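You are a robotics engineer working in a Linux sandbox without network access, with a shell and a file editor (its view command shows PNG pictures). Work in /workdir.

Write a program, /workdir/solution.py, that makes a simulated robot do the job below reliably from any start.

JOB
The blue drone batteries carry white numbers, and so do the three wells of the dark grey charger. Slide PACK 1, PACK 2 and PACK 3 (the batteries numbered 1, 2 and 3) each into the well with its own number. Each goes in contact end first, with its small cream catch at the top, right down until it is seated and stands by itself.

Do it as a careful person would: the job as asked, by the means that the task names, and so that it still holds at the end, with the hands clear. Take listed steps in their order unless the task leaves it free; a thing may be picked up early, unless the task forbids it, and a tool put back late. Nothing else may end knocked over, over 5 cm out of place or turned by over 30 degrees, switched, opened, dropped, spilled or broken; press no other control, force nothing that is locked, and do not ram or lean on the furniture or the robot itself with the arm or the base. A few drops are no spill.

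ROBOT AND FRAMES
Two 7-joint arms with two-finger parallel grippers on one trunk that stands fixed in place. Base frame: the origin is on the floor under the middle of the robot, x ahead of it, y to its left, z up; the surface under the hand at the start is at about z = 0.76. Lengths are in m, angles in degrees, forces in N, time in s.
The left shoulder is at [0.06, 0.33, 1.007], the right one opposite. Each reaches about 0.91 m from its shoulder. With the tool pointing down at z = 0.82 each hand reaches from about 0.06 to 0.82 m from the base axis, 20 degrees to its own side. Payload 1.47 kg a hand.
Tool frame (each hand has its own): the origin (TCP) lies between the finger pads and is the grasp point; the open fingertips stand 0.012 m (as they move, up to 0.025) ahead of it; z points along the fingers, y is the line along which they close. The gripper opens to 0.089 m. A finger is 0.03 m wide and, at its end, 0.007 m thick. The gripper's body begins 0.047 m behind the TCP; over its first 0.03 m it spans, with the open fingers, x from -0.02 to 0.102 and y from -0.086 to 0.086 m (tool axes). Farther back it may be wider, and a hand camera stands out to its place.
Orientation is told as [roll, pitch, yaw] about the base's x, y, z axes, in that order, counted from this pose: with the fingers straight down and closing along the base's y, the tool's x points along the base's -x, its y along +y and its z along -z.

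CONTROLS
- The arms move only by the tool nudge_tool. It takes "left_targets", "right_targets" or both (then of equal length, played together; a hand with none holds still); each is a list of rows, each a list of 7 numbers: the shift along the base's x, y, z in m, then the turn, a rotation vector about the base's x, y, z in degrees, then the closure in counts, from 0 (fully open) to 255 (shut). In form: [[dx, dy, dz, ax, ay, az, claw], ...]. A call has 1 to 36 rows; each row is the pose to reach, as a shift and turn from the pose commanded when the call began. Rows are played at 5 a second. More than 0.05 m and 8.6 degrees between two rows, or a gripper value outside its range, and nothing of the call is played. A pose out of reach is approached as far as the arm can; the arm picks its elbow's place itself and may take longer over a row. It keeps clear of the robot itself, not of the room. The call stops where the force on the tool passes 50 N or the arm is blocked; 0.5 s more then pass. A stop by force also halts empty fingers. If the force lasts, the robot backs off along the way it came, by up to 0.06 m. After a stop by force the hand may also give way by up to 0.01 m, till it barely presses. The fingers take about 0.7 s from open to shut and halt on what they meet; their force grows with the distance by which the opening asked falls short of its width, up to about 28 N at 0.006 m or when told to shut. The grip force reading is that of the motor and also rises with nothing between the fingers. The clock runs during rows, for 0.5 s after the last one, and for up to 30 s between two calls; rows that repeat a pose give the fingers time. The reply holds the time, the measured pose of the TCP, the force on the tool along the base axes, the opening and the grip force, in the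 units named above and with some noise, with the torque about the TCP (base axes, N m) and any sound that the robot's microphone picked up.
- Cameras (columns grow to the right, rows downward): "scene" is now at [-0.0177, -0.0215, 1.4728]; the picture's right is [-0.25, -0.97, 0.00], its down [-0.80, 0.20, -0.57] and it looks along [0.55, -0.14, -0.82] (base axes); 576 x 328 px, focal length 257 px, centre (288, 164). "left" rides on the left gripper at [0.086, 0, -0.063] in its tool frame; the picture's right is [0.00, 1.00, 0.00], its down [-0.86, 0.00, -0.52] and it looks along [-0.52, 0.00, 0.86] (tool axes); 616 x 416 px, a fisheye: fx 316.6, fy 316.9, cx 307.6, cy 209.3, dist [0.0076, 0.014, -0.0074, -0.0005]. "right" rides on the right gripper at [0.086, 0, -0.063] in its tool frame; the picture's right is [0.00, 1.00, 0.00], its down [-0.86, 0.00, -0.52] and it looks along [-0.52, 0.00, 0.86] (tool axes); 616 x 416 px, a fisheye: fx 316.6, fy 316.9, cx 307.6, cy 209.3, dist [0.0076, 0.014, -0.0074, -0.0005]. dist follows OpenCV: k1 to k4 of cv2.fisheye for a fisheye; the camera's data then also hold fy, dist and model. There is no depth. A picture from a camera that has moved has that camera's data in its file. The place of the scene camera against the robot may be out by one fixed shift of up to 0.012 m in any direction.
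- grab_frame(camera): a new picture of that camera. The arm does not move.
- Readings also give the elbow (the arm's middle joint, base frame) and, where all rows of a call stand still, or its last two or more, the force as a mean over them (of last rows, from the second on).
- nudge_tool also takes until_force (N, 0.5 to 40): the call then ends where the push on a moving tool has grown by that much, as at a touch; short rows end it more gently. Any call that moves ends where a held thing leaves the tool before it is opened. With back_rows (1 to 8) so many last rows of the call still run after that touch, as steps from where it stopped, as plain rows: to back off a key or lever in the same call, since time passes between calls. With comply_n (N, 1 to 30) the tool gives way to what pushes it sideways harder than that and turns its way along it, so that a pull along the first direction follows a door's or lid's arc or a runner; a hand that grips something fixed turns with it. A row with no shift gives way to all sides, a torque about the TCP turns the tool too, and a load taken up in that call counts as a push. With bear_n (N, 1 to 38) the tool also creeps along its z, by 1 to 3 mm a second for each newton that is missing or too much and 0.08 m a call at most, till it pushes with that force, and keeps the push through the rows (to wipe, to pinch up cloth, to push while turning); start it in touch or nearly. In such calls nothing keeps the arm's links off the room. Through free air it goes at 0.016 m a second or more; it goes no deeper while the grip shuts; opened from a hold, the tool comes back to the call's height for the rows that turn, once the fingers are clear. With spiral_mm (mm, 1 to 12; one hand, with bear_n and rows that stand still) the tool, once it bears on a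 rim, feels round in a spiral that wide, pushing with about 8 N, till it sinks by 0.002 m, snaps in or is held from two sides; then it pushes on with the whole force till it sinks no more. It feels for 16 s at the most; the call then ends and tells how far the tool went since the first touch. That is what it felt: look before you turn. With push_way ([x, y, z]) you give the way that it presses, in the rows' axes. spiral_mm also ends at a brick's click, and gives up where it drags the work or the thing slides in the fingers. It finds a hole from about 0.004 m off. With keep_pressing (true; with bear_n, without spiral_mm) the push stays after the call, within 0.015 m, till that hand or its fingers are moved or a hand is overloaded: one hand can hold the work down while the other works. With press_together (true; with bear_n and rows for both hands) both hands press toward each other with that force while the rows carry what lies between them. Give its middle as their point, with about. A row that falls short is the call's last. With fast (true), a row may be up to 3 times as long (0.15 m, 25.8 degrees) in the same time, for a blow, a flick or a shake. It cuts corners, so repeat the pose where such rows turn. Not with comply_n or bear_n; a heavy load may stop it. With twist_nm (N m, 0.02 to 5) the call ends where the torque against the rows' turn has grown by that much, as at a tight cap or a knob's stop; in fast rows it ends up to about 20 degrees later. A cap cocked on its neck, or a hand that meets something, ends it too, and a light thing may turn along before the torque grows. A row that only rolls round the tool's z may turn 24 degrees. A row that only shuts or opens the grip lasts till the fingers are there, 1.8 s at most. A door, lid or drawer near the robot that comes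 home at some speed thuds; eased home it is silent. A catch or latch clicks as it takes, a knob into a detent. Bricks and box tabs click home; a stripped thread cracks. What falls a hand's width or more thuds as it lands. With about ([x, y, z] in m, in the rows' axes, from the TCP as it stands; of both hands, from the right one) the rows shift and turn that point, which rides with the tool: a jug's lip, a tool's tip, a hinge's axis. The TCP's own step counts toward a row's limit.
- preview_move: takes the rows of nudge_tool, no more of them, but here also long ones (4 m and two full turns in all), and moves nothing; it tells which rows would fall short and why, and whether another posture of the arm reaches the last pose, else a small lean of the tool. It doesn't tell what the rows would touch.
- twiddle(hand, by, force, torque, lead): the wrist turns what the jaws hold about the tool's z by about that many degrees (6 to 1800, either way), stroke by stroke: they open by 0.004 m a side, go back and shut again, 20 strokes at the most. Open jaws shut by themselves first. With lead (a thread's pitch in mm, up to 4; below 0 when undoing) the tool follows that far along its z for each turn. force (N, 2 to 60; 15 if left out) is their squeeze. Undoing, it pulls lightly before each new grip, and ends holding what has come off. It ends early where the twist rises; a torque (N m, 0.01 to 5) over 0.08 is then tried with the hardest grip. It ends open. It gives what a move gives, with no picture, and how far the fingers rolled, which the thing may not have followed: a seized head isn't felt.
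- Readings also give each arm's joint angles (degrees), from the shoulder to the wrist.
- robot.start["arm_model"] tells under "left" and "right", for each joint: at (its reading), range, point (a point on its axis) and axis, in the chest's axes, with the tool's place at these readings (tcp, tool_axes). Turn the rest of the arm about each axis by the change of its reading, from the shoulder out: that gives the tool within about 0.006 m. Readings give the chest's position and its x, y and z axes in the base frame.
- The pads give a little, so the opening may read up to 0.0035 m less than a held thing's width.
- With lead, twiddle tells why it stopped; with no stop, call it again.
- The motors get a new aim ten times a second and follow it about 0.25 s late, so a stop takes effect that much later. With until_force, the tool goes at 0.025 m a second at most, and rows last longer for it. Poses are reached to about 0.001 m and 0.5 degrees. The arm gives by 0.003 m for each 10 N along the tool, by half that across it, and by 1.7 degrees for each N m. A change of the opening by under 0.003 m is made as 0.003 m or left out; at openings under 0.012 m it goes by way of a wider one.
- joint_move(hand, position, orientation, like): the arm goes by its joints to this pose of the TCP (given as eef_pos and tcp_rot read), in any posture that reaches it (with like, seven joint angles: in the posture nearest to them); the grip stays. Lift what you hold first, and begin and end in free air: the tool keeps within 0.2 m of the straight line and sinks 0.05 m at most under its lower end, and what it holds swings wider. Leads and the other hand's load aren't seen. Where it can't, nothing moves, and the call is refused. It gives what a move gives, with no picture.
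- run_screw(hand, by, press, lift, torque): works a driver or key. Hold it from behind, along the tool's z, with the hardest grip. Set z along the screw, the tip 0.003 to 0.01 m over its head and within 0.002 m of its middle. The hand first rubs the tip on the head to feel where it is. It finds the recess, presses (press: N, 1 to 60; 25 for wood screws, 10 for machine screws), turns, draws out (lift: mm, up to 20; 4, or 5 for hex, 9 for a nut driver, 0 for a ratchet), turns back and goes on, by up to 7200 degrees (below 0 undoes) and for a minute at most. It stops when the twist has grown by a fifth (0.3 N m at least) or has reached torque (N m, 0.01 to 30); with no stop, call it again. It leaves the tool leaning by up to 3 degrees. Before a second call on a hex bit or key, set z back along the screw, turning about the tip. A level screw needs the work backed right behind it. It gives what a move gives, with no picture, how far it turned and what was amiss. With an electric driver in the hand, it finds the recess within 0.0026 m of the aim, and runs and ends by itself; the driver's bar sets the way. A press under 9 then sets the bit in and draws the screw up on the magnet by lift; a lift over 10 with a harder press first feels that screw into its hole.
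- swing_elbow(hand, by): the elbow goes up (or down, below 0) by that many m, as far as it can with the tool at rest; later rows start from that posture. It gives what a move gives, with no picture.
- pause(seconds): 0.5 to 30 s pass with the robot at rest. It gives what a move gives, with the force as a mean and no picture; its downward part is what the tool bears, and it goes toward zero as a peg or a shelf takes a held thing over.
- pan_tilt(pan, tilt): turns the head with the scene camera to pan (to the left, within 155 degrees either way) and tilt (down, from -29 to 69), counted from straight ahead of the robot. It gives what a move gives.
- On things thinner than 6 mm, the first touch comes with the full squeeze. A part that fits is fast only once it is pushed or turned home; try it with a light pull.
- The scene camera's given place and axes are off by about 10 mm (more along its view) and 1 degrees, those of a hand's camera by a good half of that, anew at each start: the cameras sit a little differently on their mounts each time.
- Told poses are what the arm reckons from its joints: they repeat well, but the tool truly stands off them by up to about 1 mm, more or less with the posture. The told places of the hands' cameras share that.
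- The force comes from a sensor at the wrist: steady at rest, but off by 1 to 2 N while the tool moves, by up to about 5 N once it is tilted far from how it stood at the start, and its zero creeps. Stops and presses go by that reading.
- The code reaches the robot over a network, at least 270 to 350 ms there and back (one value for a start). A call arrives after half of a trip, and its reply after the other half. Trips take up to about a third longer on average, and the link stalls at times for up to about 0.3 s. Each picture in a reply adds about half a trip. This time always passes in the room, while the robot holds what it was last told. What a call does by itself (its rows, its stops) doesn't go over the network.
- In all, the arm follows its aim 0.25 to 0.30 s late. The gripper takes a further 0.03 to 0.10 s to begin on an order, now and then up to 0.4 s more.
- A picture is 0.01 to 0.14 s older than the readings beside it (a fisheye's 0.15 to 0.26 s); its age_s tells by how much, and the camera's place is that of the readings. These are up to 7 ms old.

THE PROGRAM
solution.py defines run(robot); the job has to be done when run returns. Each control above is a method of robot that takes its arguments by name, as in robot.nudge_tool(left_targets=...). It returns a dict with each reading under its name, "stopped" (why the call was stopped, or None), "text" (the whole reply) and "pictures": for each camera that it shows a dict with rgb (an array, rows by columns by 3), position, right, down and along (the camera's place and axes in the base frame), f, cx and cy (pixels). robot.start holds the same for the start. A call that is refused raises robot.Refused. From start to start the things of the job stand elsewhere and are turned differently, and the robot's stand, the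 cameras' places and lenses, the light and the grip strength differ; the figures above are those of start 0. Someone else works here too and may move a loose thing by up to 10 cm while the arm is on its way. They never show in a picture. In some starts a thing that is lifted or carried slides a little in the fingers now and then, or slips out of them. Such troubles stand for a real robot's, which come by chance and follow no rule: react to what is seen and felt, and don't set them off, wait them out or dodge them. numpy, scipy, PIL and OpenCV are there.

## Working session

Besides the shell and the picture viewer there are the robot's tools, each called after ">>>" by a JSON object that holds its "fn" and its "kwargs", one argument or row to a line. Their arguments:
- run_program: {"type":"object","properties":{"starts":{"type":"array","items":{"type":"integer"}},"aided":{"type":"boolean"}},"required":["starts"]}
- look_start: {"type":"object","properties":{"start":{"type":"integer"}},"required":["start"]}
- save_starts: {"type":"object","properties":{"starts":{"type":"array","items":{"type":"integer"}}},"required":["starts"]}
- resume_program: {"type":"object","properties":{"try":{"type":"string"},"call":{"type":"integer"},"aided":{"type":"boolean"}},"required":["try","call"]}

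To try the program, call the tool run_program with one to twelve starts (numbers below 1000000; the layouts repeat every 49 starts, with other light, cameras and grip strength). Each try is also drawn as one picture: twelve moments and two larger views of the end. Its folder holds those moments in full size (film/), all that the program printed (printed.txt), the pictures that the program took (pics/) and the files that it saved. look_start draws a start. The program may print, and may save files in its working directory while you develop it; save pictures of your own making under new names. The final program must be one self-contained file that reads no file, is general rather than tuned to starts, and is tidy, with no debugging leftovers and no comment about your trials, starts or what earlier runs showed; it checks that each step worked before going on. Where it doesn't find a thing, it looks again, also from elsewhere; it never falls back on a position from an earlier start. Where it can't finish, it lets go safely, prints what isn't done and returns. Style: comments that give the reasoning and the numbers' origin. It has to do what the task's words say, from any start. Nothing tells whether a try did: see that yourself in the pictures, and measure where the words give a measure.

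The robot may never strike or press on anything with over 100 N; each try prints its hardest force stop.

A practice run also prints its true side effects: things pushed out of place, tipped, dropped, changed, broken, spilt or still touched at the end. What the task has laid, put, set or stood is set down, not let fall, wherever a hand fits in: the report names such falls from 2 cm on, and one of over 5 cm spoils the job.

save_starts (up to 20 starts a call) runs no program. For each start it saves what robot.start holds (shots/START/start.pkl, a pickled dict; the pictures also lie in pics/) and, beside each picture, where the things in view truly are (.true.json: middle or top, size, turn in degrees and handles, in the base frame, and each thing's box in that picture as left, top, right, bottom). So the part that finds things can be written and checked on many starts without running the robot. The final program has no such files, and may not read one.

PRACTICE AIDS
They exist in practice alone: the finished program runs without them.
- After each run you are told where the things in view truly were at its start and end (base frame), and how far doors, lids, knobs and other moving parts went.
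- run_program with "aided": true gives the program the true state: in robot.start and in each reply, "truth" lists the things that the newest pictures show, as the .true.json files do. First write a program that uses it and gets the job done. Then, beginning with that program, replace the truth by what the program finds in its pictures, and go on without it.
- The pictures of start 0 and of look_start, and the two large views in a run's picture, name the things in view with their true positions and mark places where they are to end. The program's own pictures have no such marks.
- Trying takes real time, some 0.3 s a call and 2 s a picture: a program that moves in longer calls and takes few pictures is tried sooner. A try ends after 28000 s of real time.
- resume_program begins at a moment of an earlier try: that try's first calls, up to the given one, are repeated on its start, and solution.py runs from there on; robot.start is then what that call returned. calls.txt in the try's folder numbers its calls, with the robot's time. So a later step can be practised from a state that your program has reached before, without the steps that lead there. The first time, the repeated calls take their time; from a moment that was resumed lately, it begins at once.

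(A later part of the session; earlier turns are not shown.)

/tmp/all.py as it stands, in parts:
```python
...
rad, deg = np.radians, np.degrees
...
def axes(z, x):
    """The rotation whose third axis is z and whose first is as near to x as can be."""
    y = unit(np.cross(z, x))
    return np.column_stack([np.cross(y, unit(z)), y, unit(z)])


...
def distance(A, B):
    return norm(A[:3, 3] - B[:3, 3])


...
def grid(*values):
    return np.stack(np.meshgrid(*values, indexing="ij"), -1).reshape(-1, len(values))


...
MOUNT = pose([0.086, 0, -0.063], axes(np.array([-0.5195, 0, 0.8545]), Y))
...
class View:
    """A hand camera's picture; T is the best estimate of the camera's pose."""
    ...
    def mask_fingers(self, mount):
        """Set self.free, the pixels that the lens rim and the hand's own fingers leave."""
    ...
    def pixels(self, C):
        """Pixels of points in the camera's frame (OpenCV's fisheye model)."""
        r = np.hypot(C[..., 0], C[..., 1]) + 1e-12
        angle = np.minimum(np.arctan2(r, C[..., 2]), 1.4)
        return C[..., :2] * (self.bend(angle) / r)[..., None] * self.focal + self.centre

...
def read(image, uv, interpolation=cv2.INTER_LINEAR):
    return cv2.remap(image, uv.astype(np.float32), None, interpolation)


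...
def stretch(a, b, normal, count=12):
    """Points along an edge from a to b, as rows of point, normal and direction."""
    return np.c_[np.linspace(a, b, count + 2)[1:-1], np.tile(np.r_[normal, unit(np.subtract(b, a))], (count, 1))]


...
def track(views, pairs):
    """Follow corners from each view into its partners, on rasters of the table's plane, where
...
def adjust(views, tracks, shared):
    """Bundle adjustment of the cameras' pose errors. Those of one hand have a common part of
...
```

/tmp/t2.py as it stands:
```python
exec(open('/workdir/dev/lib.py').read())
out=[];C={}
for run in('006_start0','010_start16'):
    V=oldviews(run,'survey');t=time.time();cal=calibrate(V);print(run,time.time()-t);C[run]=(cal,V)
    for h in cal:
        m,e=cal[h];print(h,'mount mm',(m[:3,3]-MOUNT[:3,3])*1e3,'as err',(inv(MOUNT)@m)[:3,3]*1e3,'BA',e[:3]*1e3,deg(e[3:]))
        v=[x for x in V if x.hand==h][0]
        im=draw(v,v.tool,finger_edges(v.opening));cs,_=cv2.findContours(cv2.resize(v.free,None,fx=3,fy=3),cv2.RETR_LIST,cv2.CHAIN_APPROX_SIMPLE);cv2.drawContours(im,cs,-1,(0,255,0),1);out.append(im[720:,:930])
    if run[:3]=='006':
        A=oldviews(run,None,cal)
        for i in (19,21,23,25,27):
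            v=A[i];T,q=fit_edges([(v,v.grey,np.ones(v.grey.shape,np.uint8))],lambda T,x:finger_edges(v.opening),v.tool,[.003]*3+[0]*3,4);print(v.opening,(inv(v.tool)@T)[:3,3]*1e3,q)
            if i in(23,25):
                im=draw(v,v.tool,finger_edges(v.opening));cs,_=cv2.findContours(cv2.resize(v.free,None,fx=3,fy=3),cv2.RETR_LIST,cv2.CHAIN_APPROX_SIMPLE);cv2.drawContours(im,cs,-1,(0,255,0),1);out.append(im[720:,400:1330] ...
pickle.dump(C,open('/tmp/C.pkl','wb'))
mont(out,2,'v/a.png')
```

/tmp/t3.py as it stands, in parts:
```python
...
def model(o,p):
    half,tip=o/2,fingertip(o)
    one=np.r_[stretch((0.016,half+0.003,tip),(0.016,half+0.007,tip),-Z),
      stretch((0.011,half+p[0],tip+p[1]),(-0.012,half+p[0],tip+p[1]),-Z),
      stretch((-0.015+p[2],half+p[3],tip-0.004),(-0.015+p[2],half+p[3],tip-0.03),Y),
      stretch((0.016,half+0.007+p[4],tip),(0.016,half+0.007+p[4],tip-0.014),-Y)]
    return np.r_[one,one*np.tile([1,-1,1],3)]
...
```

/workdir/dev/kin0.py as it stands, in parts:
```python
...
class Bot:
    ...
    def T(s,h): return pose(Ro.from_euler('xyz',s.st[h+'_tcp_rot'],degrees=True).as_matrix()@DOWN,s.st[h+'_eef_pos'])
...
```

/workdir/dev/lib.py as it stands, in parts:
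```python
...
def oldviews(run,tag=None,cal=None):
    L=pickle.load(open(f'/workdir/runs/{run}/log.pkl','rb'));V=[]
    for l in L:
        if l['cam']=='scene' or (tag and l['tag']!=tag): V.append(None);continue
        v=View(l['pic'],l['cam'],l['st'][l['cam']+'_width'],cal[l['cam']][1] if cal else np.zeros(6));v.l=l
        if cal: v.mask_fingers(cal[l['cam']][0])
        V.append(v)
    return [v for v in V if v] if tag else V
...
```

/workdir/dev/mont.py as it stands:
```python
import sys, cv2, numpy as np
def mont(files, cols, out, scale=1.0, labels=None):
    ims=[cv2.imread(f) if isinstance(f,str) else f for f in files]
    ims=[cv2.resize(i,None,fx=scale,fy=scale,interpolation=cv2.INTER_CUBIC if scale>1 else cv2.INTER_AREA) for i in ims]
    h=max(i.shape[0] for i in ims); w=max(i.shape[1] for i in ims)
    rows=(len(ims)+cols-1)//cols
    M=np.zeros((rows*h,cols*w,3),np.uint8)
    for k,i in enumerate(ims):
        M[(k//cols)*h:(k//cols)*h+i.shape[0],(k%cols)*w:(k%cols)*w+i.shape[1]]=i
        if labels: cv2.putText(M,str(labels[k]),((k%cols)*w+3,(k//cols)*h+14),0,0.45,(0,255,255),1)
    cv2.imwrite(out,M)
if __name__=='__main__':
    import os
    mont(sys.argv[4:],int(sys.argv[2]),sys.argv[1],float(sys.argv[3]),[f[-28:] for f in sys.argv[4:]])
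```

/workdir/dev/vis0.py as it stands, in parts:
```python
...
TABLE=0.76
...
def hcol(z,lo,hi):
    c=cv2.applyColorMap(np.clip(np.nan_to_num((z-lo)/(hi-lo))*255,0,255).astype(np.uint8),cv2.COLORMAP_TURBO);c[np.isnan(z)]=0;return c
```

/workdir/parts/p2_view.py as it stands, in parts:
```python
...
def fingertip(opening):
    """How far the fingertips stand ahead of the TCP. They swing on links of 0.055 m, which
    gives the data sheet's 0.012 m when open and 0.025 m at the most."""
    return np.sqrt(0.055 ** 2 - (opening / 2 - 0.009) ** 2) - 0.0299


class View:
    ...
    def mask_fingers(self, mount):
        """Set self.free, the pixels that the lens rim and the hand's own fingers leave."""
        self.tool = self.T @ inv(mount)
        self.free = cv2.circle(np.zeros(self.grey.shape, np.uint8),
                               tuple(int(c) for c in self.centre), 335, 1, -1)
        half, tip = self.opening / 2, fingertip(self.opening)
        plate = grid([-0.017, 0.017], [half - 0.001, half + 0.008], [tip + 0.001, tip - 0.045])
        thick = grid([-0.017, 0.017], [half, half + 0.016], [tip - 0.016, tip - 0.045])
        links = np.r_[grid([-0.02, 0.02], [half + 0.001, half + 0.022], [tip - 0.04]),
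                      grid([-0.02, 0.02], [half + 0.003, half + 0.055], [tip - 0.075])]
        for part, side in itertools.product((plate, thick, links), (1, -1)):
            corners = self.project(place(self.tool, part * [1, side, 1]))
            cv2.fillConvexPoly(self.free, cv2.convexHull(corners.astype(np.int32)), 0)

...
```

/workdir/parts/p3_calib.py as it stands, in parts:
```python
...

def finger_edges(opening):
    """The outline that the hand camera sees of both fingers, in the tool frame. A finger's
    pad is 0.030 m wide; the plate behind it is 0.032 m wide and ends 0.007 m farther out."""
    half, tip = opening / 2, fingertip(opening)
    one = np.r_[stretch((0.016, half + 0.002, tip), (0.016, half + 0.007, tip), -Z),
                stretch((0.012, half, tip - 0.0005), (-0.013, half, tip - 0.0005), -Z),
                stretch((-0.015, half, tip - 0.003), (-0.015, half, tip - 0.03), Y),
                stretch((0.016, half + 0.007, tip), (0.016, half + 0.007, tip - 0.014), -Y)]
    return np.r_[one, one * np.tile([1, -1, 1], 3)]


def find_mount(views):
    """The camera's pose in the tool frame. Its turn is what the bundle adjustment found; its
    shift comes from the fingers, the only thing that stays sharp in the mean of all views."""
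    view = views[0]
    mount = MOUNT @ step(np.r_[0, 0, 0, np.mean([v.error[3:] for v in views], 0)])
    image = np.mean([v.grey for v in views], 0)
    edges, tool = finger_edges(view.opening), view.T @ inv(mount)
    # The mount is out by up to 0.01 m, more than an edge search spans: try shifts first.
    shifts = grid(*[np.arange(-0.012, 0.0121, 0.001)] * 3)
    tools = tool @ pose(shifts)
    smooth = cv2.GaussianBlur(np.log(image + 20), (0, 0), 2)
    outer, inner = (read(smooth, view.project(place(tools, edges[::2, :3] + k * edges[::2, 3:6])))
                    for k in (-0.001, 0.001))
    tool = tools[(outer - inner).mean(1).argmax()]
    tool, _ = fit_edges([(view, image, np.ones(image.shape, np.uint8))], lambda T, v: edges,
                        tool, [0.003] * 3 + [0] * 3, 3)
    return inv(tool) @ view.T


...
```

```bash
cd /workdir && python3 - <<'E'
s=open('/tmp/t3.py').read()
s=s.replace("stretch((0.016,half+0.003,tip),(0.016,half+0.007,tip),-Z)","stretch((0.015+p[2],half+0.003,tip),(0.015+p[2],half+0.007,tip),-Z)")
s=s.replace("(-0.015+p[2],half+p[3],tip-0.004),(-0.015+p[2],half+p[3],tip-0.03)","(-0.015-p[2],half+p[3],tip-0.004),(-0.015-p[2],half+p[3],tip-0.03)")
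s=s.replace("(0.016,half+0.007+p[4],tip),(0.016,half+0.007+p[4],tip-0.014)","(0.015+p[2],half+0.007+p[4],tip),(0.015+p[2],half+0.007+p[4],tip-0.014)")
open('/tmp/t3.py','w').write(s)
E
python3 /tmp/t3.py | tail -9
cat > /tmp/t4.py <<'E'
exec(open('/workdir/dev/lib.py').read())
C=pickle.load(open('/tmp/C.pkl','rb'))
# free bundle adjustment (translation from pictures only) for comparison
for run in C:
    V=oldviews(run,'survey')
    near = {i: [j for j, b in enumerate(V) if j != i and distance(a.T, b.T) < 0.45] for i, a in enumerate(V) if i % 2 == 0}
    for v in V: v.mask_fingers(MOUNT);v.free=cv2.erode(v.free,np.ones((31,31),np.uint8))
    adjust(V,track(V,near),(0.005,rad(.6)))
    for h in('left','right'):
        print(run,h,np.mean([v.error[:3] for v in V if v.hand==h],0)*1e3,C[run][0][h][1][:3]*1e3)
E
python3 /tmp/t4.py
```

```text
[ 0.133   0.9971  0.2056  0.1724 -0.0285] [ 1.1458 -0.0049 -0.1949  1.2974 -0.4796 -0.7142  0.4905 -0.0706  0.3025  0.5151 -0.0594 -0.2058] [ 0.0287 -0.0161 -0.2071 -0.0528 -0.0261  0.0836  0.0379  0.207 ] 0.16890412412107741
[[ 0.09 -0.03 -0.05  0.12  0.13 -0.29 -0.25  0.06]
 [ 0.22  0.11 -0.09 -0.   -0.24 -0.07  0.11  0.04]
 [ 0.5   0.66 -0.08  0.22 -0.61 -0.36  0.25 -0.11]
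 [ 0.53  0.6  -0.24  0.1  -1.07 -0.41  0.42 -0.01]
 [ 0.09  0.1   0.17 -0.28  0.17  0.16  0.13 -0.33]
 [-0.21  0.12 -0.17  0.12  0.   -0.12  0.09  0.09]
 [ 0.    0.16  0.03 -0.12  0.    0.52  0.04 -0.2 ]
 [-0.04 -0.2   0.05  0.09 -0.15  0.02 -0.03  0.15]]
006_start0 left [ 0.6035 -5.44   -0.1731] [ 5.2093 -9.1582 -2.0823]
006_start0 right [-2.6085  3.5678  0.5261] [ 1.9281 -0.1483 -1.1124]
010_start16 left [ 1.6677 -1.5774  2.5266] [ 2.5772 -0.7596  9.3894]
010_start16 right [-2.54   -1.0541 -4.9429] [-0.8018 -0.2028  1.8288]
```

```bash
cd /workdir && python3 - <<'E'
s=open('parts/p3_calib.py').read()
a=s.index('def finger_edges');b=s.index('def find_mount')
s=s[:a]+'''def finger_edges(opening):
    """The outline that the hand camera sees of both fingers, in the tool frame. A finger is
    0.03 m wide and 0.007 m thick, and its pad stands 0.001 m beyond the plate behind it."""
    pad, plate, tip = opening / 2 + 0.00015, opening / 2 + 0.007, fingertip(opening) - 0.0005
    one = np.r_[stretch((0.0152, plate - 0.004, tip), (0.0152, plate, tip), -Z),
                stretch((0.011, pad, tip + 0.001), (-0.012, pad, tip + 0.001), -Z),
                stretch((-0.0152, pad, tip - 0.004), (-0.0152, pad, tip - 0.03), Y),
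                stretch((0.0152, plate, tip), (0.0152, plate, tip - 0.014), -Y)]
    return np.r_[one, one * np.tile([1, -1, 1], 3)]


'''+s[b:]
open('parts/p3_calib.py','w').write(s)
s=open('parts/p2_view.py').read()
s=s.replace("[half, half + 0.016], [tip - 0.016, tip - 0.045])","[half, half + 0.0135], [tip - 0.016, tip - 0.045])").replace("thick = grid([-0.017, 0.017]","thick = grid([-0.015, 0.015]")
s=s.replace("plate = grid([-0.017, 0.017], [half - 0.001, half + 0.008]","plate = grid([-0.016, 0.016], [half - 0.0005, half + 0.008]")
s=s.replace('''        links = np.r_[grid([-0.02, 0.02], [half + 0.001, half + 0.022], [tip - 0.04]),
                      grid([-0.02, 0.02], [half + 0.003, half + 0.055], [tip - 0.075])]''','''        links = np.r_[grid([-0.012, 0.016], [half + 0.002, half + 0.02], [tip - 0.039]),
                      grid([-0.012, 0.016], [half + 0.003, half + 0.04], [tip - 0.06, tip - 0.08])]''')
open('parts/p2_view.py','w').write(s)
E
python3 /tmp/t2.py
```

```text
006_start0 3.663170337677002
left mount mm [7.8878 5.3299 1.951 ] as err [ 5.3299 -7.7535 -2.4305] BA [ 5.4665 -8.0025 -1.527 ] [-0.3081  0.2371 -0.0699]
right mount mm [-0.8873  2.5171  0.076 ] as err [2.5171 0.7187 0.5259] BA [ 2.2203  0.9845 -0.4697] [ 0.0526 -0.112  -0.3558]
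0.0888 [ 0.0074  0.0551 -0.0284] 0.9270833333333334
0.068 [-0.2869  0.0458  0.3414] 0.9791666666666666
0.0508 [-0.0553  0.0306 -0.1075] 0.7916666666666666
0.037 [-0.3468  0.015   0.1591] 0.625
0.0188 [-0.014   0.0208 -0.1474] 0.90625
010_start16 2.612931728363037
left mount mm [-4.575   2.2609  8.0495] as err [ 2.2609 -0.2723  9.2548] BA [ 2.4059 -0.1401  9.2269] [-0.0192 -0.1289  0.3797]
right mount mm [-1.4938 -0.5123  1.2397] as err [-0.5123  0.6324  1.8353] BA [-0.739   0.5568  1.5653] [-0.3341 -0.1539 -0.0902]
```

View /workdir/v/a.png

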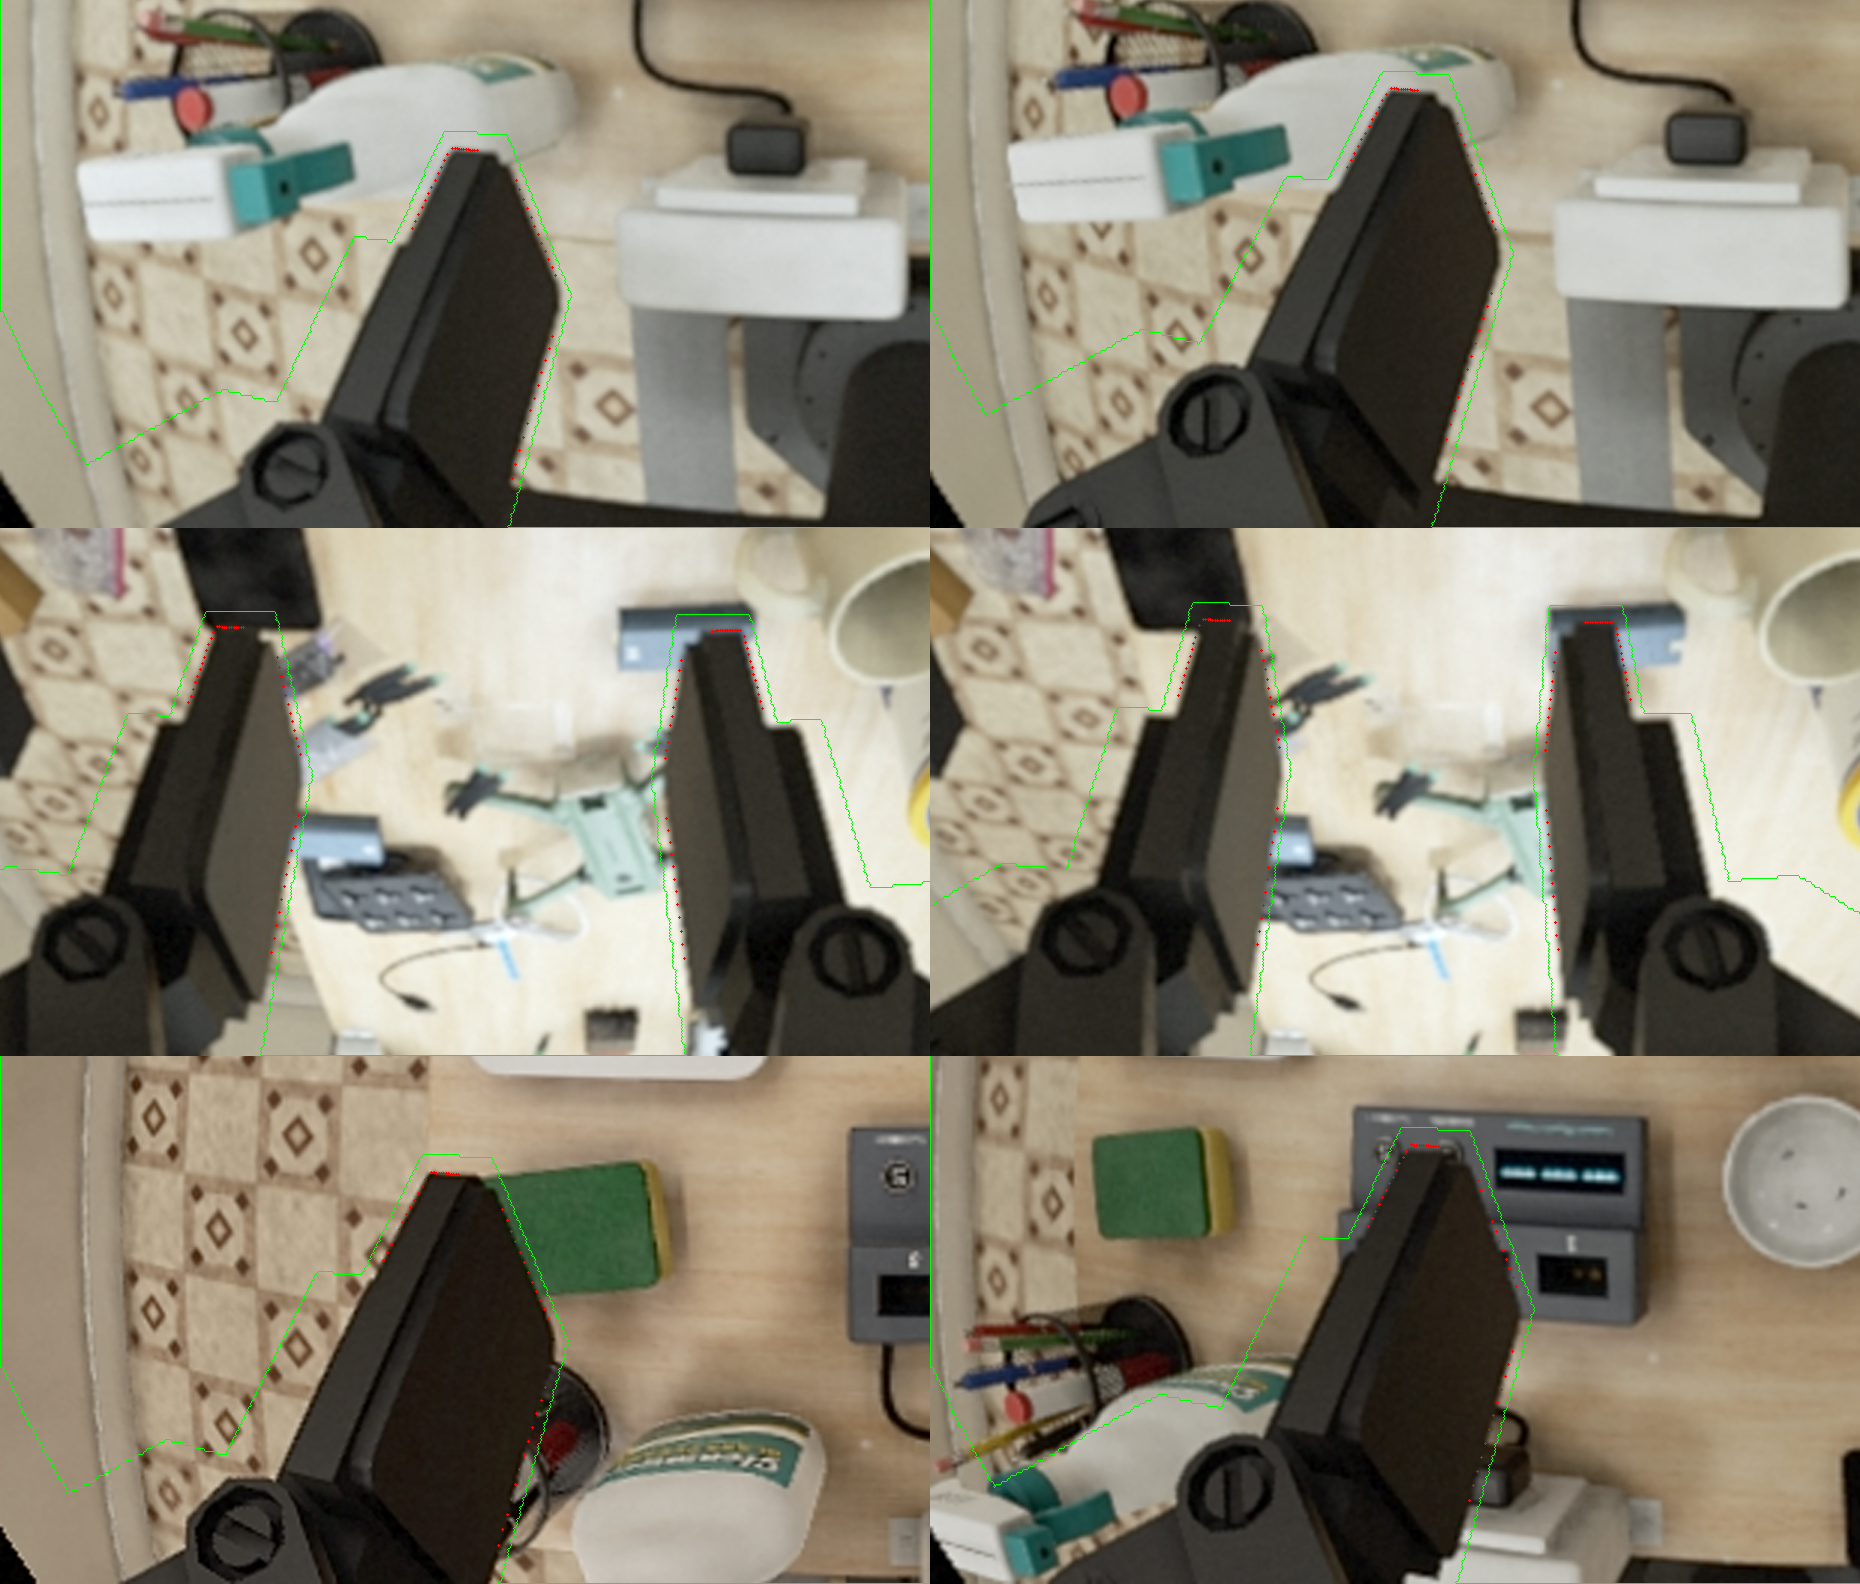

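```bash
cd /workdir && cat > parts/p4_map.py <<'E'

# ---------------------------------------------------------------- free space

class Depth:
    """A stereo pair's depth picture. Both views are redrawn as if they looked straight down,
    so that the table, whose texture is weak, has one disparity all over."""
    FOCAL, HALF = 300, 360  # about the lens's own resolution, and 50 degrees to each side

    def __init__(self, a, b, nearest):
        self.origin, base = a.T[:3, 3], b.T[:3, 3] - a.T[:3, 3]
        self.R = np.roll(axes(base, np.cross(base, Z)), 1, axis=1)
        self.gain = self.FOCAL * norm(base)
        looks = a.T[:3, 2] @ self.R
        self.corner = np.round(self.FOCAL * looks[:2] / max(looks[2], 0.7)) - self.HALF
        columns, rows = np.meshgrid(*(self.corner[:, None] + np.arange(2 * self.HALF)) / self.FOCAL)
        rays = np.dstack([columns, rows, np.ones_like(rows)]) @ self.R.T
        span = 16 * int(np.ceil(self.gain / nearest / 16))
        images, seen = [], []
        for view in (a, b):
            uv = view.pixels(rays @ view.T[:3, :3])
            # The logarithm brings out the texture of dark things.
            image = cv2.GaussianBlur(np.log(read(view.rgb, uv, cv2.INTER_CUBIC) + np.float32(10)), (0, 0), 0.7)
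            images.append(np.pad(np.clip((image - 2.3) * 76, 0, 255).astype(np.uint8), ((0, 0), (span, 0), (0, 0))))
            seen.append(cv2.erode(read(view.free, uv, cv2.INTER_NEAREST), np.ones((5, 5), np.uint8)))
        matcher = cv2.StereoSGBM_create(0, span, 5, P1=150, P2=1500, disp12MaxDiff=1, preFilterCap=15,
                                        uniquenessRatio=8, speckleWindowSize=60, speckleRange=1,
                                        mode=cv2.STEREO_SGBM_MODE_HH)
        disparity = matcher.compute(*images)[:, span:] / 16
        rows, columns = np.indices(disparity.shape)
        good = (disparity > 2) & (seen[0] > 0) & (read(seen[1], np.dstack([columns - disparity, rows]), cv2.INTER_NEAREST) > 0)
        self.depth = np.where(good, self.gain / np.maximum(disparity, 1), np.inf).astype(np.float32)
        self.points = self.origin + rays[good] * self.depth[good][:, None]

    def beyond(self, points, window):
        """How far behind each point the nearest surface in a window of pixels is seen, less the
        depth's error at 0.4 px of disparity; minus infinity where nothing is seen."""
        nearest = cv2.erode(self.depth, np.ones((window, window), np.uint8))
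        nearest[cv2.blur(np.isfinite(self.depth).astype(np.float32), (window, window)) < 0.6] = -np.inf
        local = (points - self.origin) @ self.R
        depth = np.maximum(local[:, 2], 0.01)
        uv = np.rint(self.FOCAL * local[:, :2] / depth[:, None] - self.corner).astype(int) + 1
        uv = uv.clip(0, 2 * self.HALF + 1)
        return np.pad(nearest, 1, constant_values=-np.inf)[uv[:, 1], uv[:, 0]] - depth - 0.4 * depth ** 2 / self.gain


class Space:
    """What stands over the table, in cells of 0.01 m, out to where the arms reach."""
    CELL, FIRST, SHAPE = 0.01, np.array([0.2, -1.1, TABLE]), (100, 221, 33)

    def __init__(self):
        self.centres = self.FIRST + self.CELL * grid(*map(np.arange, self.SHAPE))
        self.votes = np.zeros(self.SHAPE, np.float32)  # above 0 seen filled, below 0 seen empty
        self.on_table = np.ones(self.SHAPE[:2], bool)
        self.top_seen = np.zeros(self.SHAPE[:2], bool)
        self.measure(np.ones(self.SHAPE, bool))

    def cells(self, points):
        index = np.rint((points - self.FIRST) / self.CELL).astype(int)
        inside = np.clip(index, 0, np.array(self.SHAPE) - 1)
        return tuple(np.moveaxis(inside, -1, 0)), norm(index - inside, axis=-1) * self.CELL

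    def add(self, depth, robot, weight):
        """Count a depth picture in, leaving out what lies in the robot's own spheres."""
        points = depth.points[::2]
        high = points[:, 2] > TABLE + 0.02
        high[high] = (cdist(points[high], robot[:, :3]) < robot[:, 3] + 0.025).any(1)
        cells, outside = self.cells(points[~high])
        count = np.zeros(self.SHAPE)
        np.add.at(count, tuple(c[outside == 0] for c in cells), 1)
        # A surface that covers a quarter of a cell fills it: few stray matches gather so.
        size = depth.FOCAL * self.CELL / np.maximum((self.centres - depth.origin) @ depth.R[:, 2], 0.05)
        filled = count >= np.minimum(size.reshape(self.SHAPE) ** 2 / 8, 12)
        empty = (depth.beyond(self.centres, 7) > self.CELL / 2).reshape(self.SHAPE) & ~filled
        self.votes = np.clip(self.votes + weight * (1.5 * filled - empty), -3, 3)
        self.top_seen |= filled[:, :, 0]

    def stamp(self, points):
        self.votes[self.cells(points)[0]] = 3

    def update(self):
        labels, _ = ndimage.label(ndimage.binary_opening(self.top_seen))
        top = np.argwhere(labels == np.bincount(labels[labels > 0], minlength=2).argmax())
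        self.on_table = cv2.fillConvexPoly(np.zeros(self.SHAPE[:2], np.uint8),
                                           cv2.convexHull(top[:, ::-1].astype(np.int32)), 1) > 0
        # Unseen cells count as filled where something could stand in them: on the table, on
        # other such cells, or right beside cells that were seen filled.
        filled, unseen = self.votes > 0, self.votes == 0
        standing = np.logical_and.accumulate(filled | unseen | (np.arange(self.SHAPE[2]) < 2), axis=2)
        standing &= ndimage.binary_dilation(self.on_table, iterations=3)[:, :, None] & (filled | unseen)
        self.measure(filled | standing | (unseen & ndimage.binary_dilation(filled, iterations=2)))

    def measure(self, solid):
        solid[:, :, 0] = True
        self.solid = solid
        self.field = ndimage.distance_transform_edt(~solid, sampling=self.CELL).astype(np.float32)

    def gap(self, spheres):
        """Distance of each sphere (x, y, z, radius) from the filled cells."""
        cells, outside = self.cells(spheres[..., :3])
        return np.hypot(self.field[cells], outside) - spheres[..., 3]

E
cat > /tmp/t5.py <<'E'
exec(open('/workdir/dev/lib.py').read())
from vis0 import hcol
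C=pickle.load(open('/tmp/C.pkl','rb'));out=[]
for run,(cal,V) in C.items():
    S=Space();t=time.time()
    for a,b in zip(V[::2],V[1::2]):
        d=Depth(a,b,0.17);S.add(d,np.array([[0,0,0,0.01]]),1)
    S.update();print(time.time()-t,np.linalg.det(d.R),d.R[:,2],distance(a.T,b.T))
    for sol in (S.solid,S.votes>0):
        H=(sol*np.arange(33)).max(2)*0.01
        im=hcol(H,0,0.32);im[~S.on_table]//=2
        out.append(cv2.resize(im[::-1,::-1],None,fx=4,fy=4,interpolation=cv2.INTER_NEAREST))
mont(out,2,'v/a.png')
E
python3 /tmp/t5.py
```

```text
6.0950963497161865 0.9999999997818948 [ 0.0125 -0.0001 -0.9999] 0.1004580192063109
3.9505770206451416 0.9999999993127787 [-0.0177  0.0175 -0.9997] 0.05543001606278659
```

View /workdir/v/a.png

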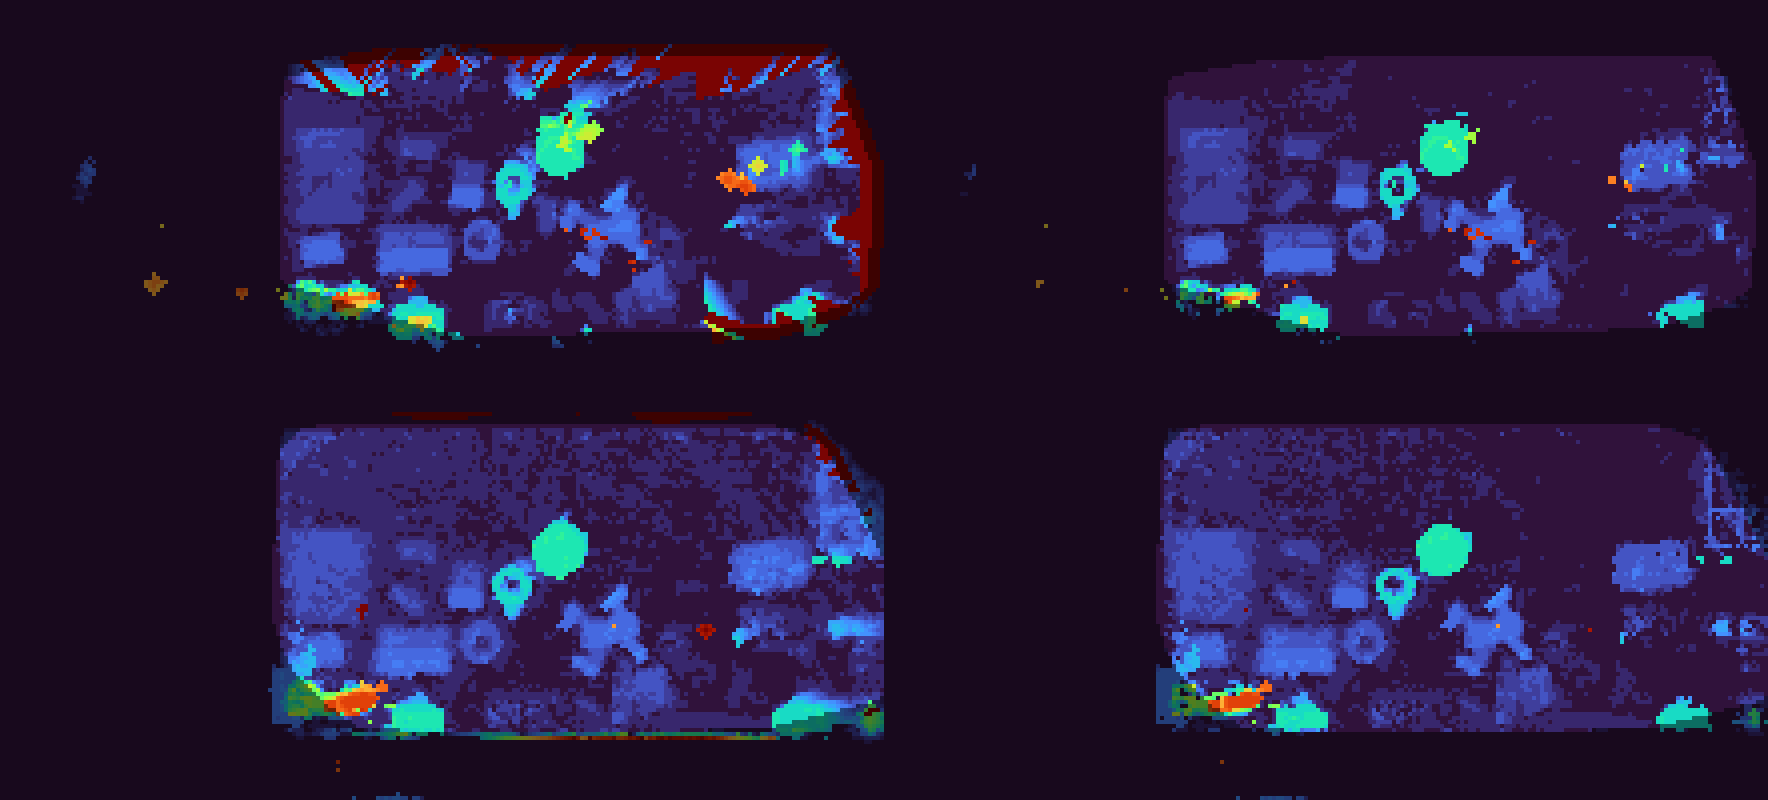

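```bash
cd /workdir && python3 - <<'E'
s=open('parts/p4_map.py').read()
a=s.index('        # Unseen cells count');b=s.index('    def measure')
s=s[:a]+'''        # Unseen cells count as filled where something 0.03 m thick could stand in them unseen,
        # and right beside cells that were seen filled.
        filled, unseen = self.votes > 0, self.votes == 0
        filled[:, :, 0] = self.on_table
        standing = np.logical_and.accumulate(filled | unseen | (np.arange(self.SHAPE[2]) < 2), axis=2)
        standing = ndimage.binary_opening(standing & self.on_table[:, :, None], np.ones((3, 3, 1)))
        # Small clusters that float more than 0.04 m from all else are stray matches.
        labels, _ = ndimage.label(ndimage.maximum_filter(filled, 5))
        filled &= (np.bincount(labels[filled], minlength=labels.max() + 1) >= 40)[labels]
        self.measure(filled | (unseen & (standing | ndimage.binary_dilation(filled, iterations=2))))

'''+s[b:]
open('parts/p4_map.py','w').write(s)
E
python3 /tmp/t5.py; cat > /tmp/t6.py <<'E'
exec(open('/workdir/dev/lib.py').read())
import json
R={};crops=[]
for s in range(49):
    d=pickle.load(open(f'shots/{s}/start.pkl','rb'))
    for h in('left','right'):
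        v=View(d['pictures'][h],h,0.0888,np.zeros(6));v.mask_fingers(MOUNT)
        im=v.rgb.astype(float);lg=np.log(im+10)
        for t in json.load(open(f'shots/{s}/pics/000_{h}.true.json'))['things']:
            if 'box' in t and 'centre' in t and 'size' in t and t['name'] in('drone battery','battery charger') or 'controller' in t['name'] and 'box' in t:
                x0,y0,x1,y1=t['box'];x,y=(x0+x1)//2,(y0+y1)//2
                if x1-x0<14 or y1-y0<14 or not v.free[min(y,415),min(x,615)]: continue
                c=np.median(lg[y-3:y+4,x-3:x+4].reshape(-1,3),0);R.setdefault(t['name'],[]).append([c[2]-c[0],c[1]-(c[0]+c[2])/2,np.exp(c[1])-10])
                if t['name']=='drone battery' and x1-x0+y1-y0>110: crops.append(cv2.resize(np.pad(v.rgb,((60,60),(60,60),(0,0)))[y:y+120,x:x+120,::-1],None,fx=1.5,fy=1.5))
for k,x in R.items(): print(k,len(x));print(np.percentile(x,[0,5,25,50,75,95,100],axis=0).T.round(2))
mont(crops[:50],10,'v/b.png')
E
python3 /tmp/t6.py
```

```text
6.0870678424835205 0.9999999997818948 [ 0.0125 -0.0001 -0.9999] 0.1004580192063109
3.539971351623535 0.9999999993127787 [-0.0177  0.0175 -0.9997] 0.05543001606278659
numpy/_core/fromnumeric.py:3860: RuntimeWarning: Mean of empty slice.
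  return _methods._mean(a, axis=axis, dtype=dtype,
numpy/_core/_methods.py:136: RuntimeWarning: invalid value encountered in divide
  ret = um.true_divide(
Traceback (most recent call last):
  File "/tmp/t6.py", line 14, in <module>
    if t['name']=='drone battery' and x1-x0+y1-y0>110: crops.append(cv2.resize(np.pad(v.rgb,((60,60),(60,60),(0,0)))[y:y+120,x:x+120,::-1],None,fx=1.5,fy=1.5))
                                                                    ~~~~~~~~~~^^^^^^^^^^^^^^^^^^^^^^^^^^^^^^^^^^^^^^^^^^^^^^^^^^^^^^^^^^^^^^^^^^^^^^^^^^^^^^^^
cv2.error: OpenCV(4.12.0) /io/opencv/modules/imgproc/src/resize.cpp:4208: error: (-215:Assertion failed) !ssize.empty() in function 'resize'
```

View /workdir/v/b.png

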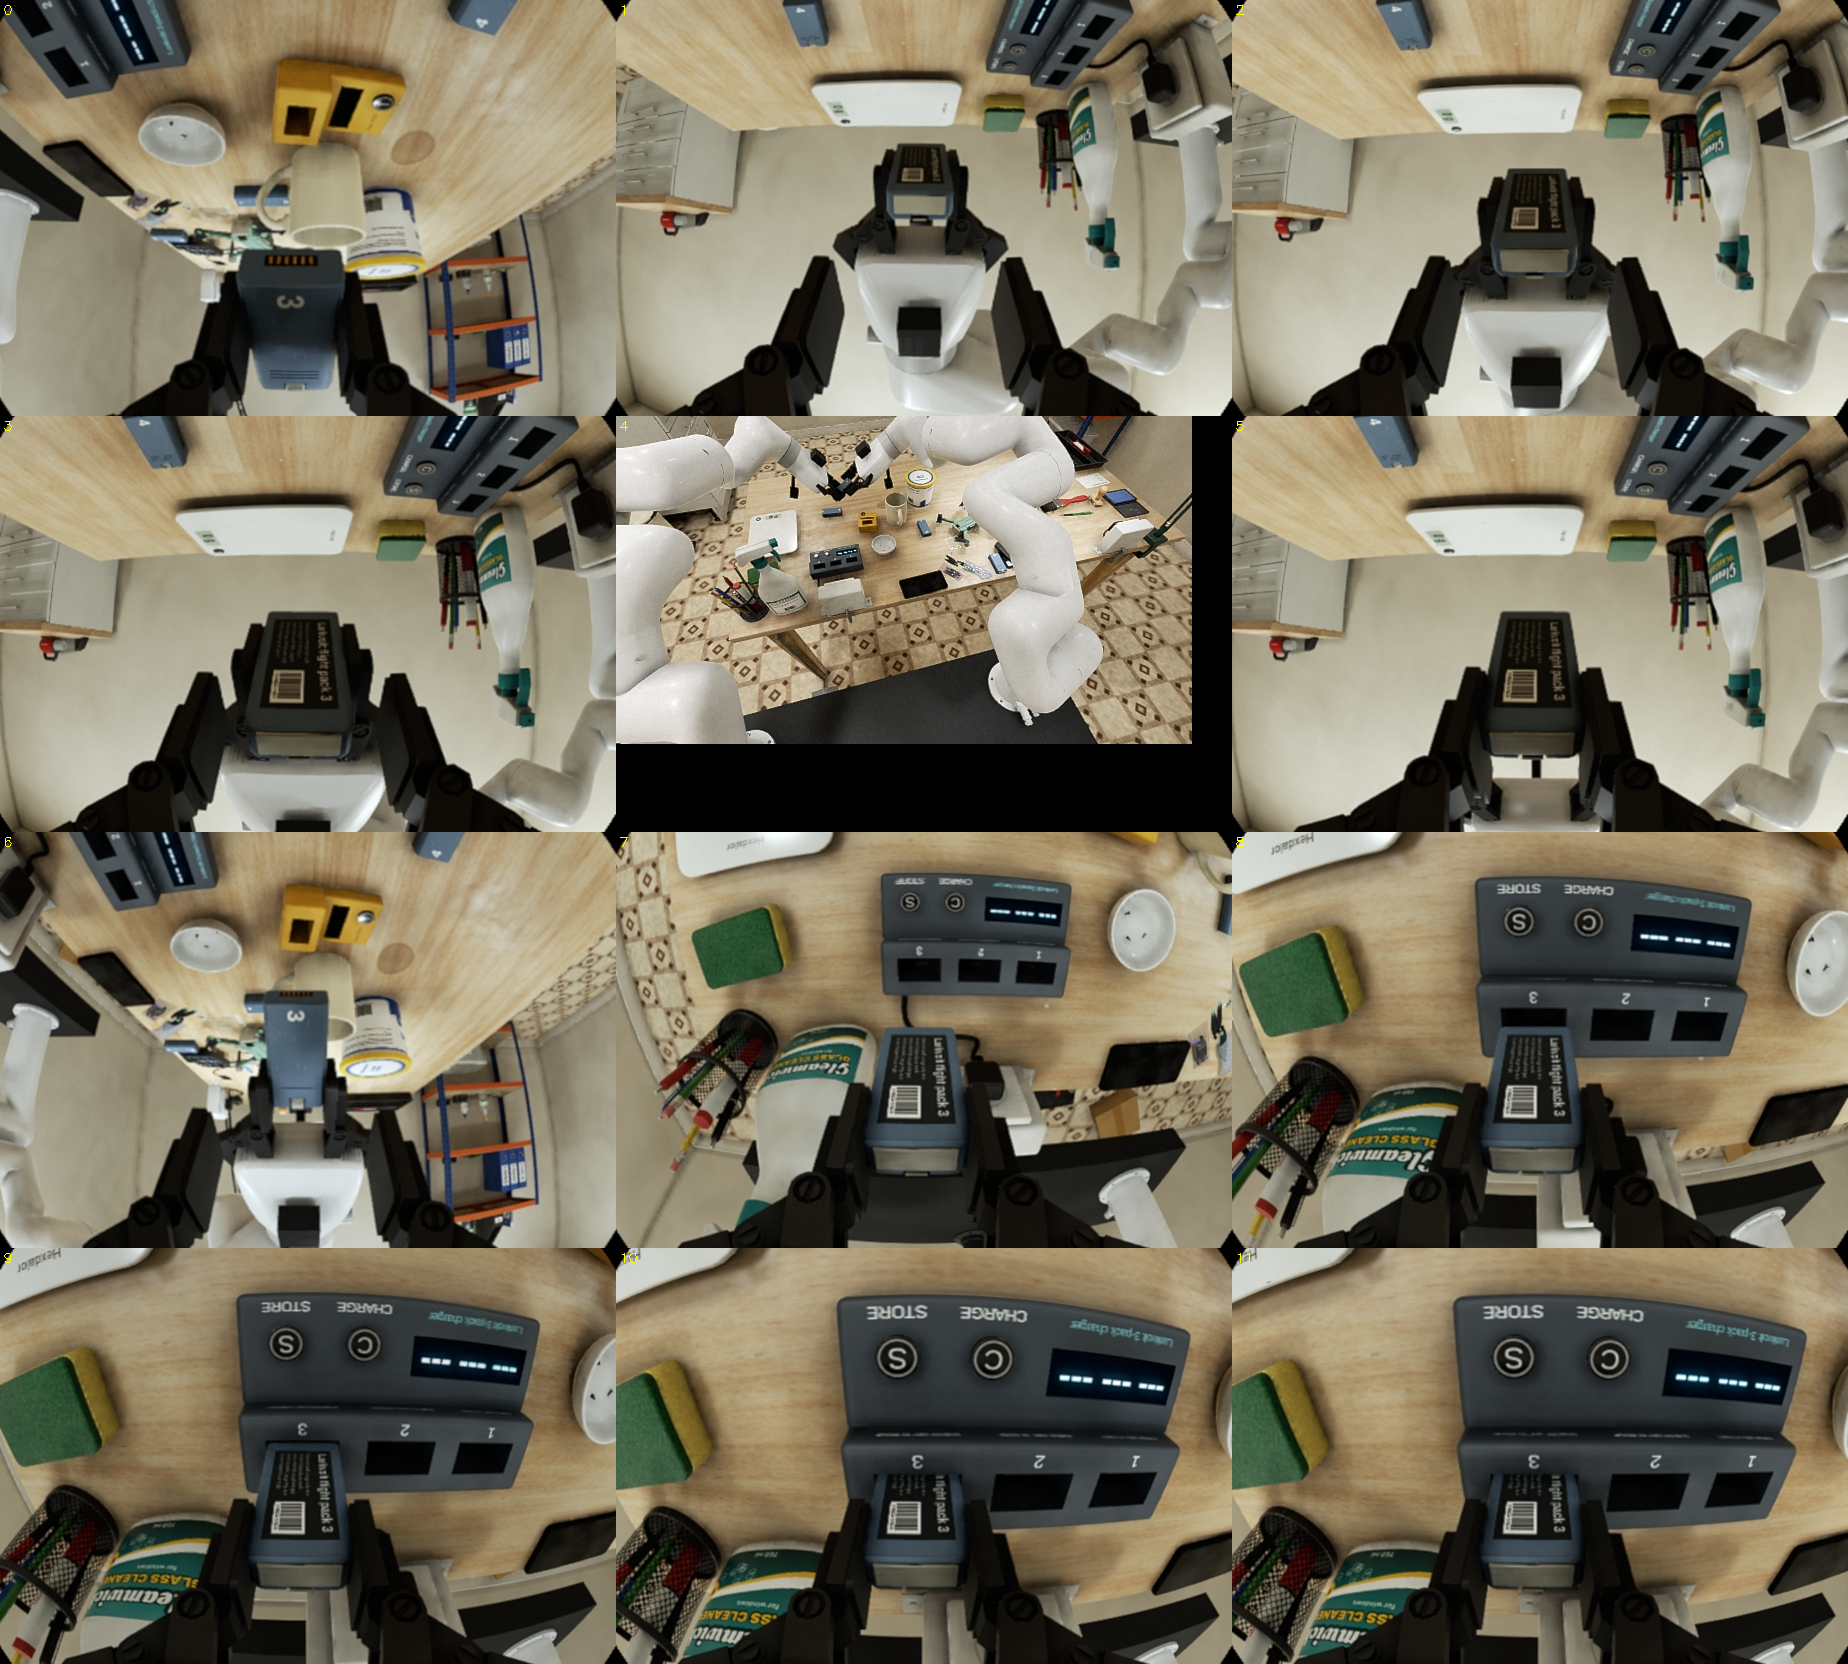

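```bash
cd /workdir && sed -i 's/if x1-x0<14 or y1-y0<14 or not/if not(4<x<611 and 4<y<411) or x1-x0<14 or y1-y0<14 or not/' /tmp/t6.py && python3 /tmp/t6.py
```

```text
drone battery 204
[[ -0.08   0.13   0.2    0.26   0.31   0.39   0.48]
 [ -0.02  -0.01   0.01   0.02   0.03   0.05   0.08]
 [ 51.    71.3   90.75 112.5  154.25 178.85 197.  ]]
battery charger 25
[[-0.04 -0.03  0.04  0.1   0.15  0.19  0.21]
 [-0.03 -0.02  0.    0.02  0.02  0.04  0.06]
 [22.   35.2  40.   51.   64.   87.4  89.  ]]
```

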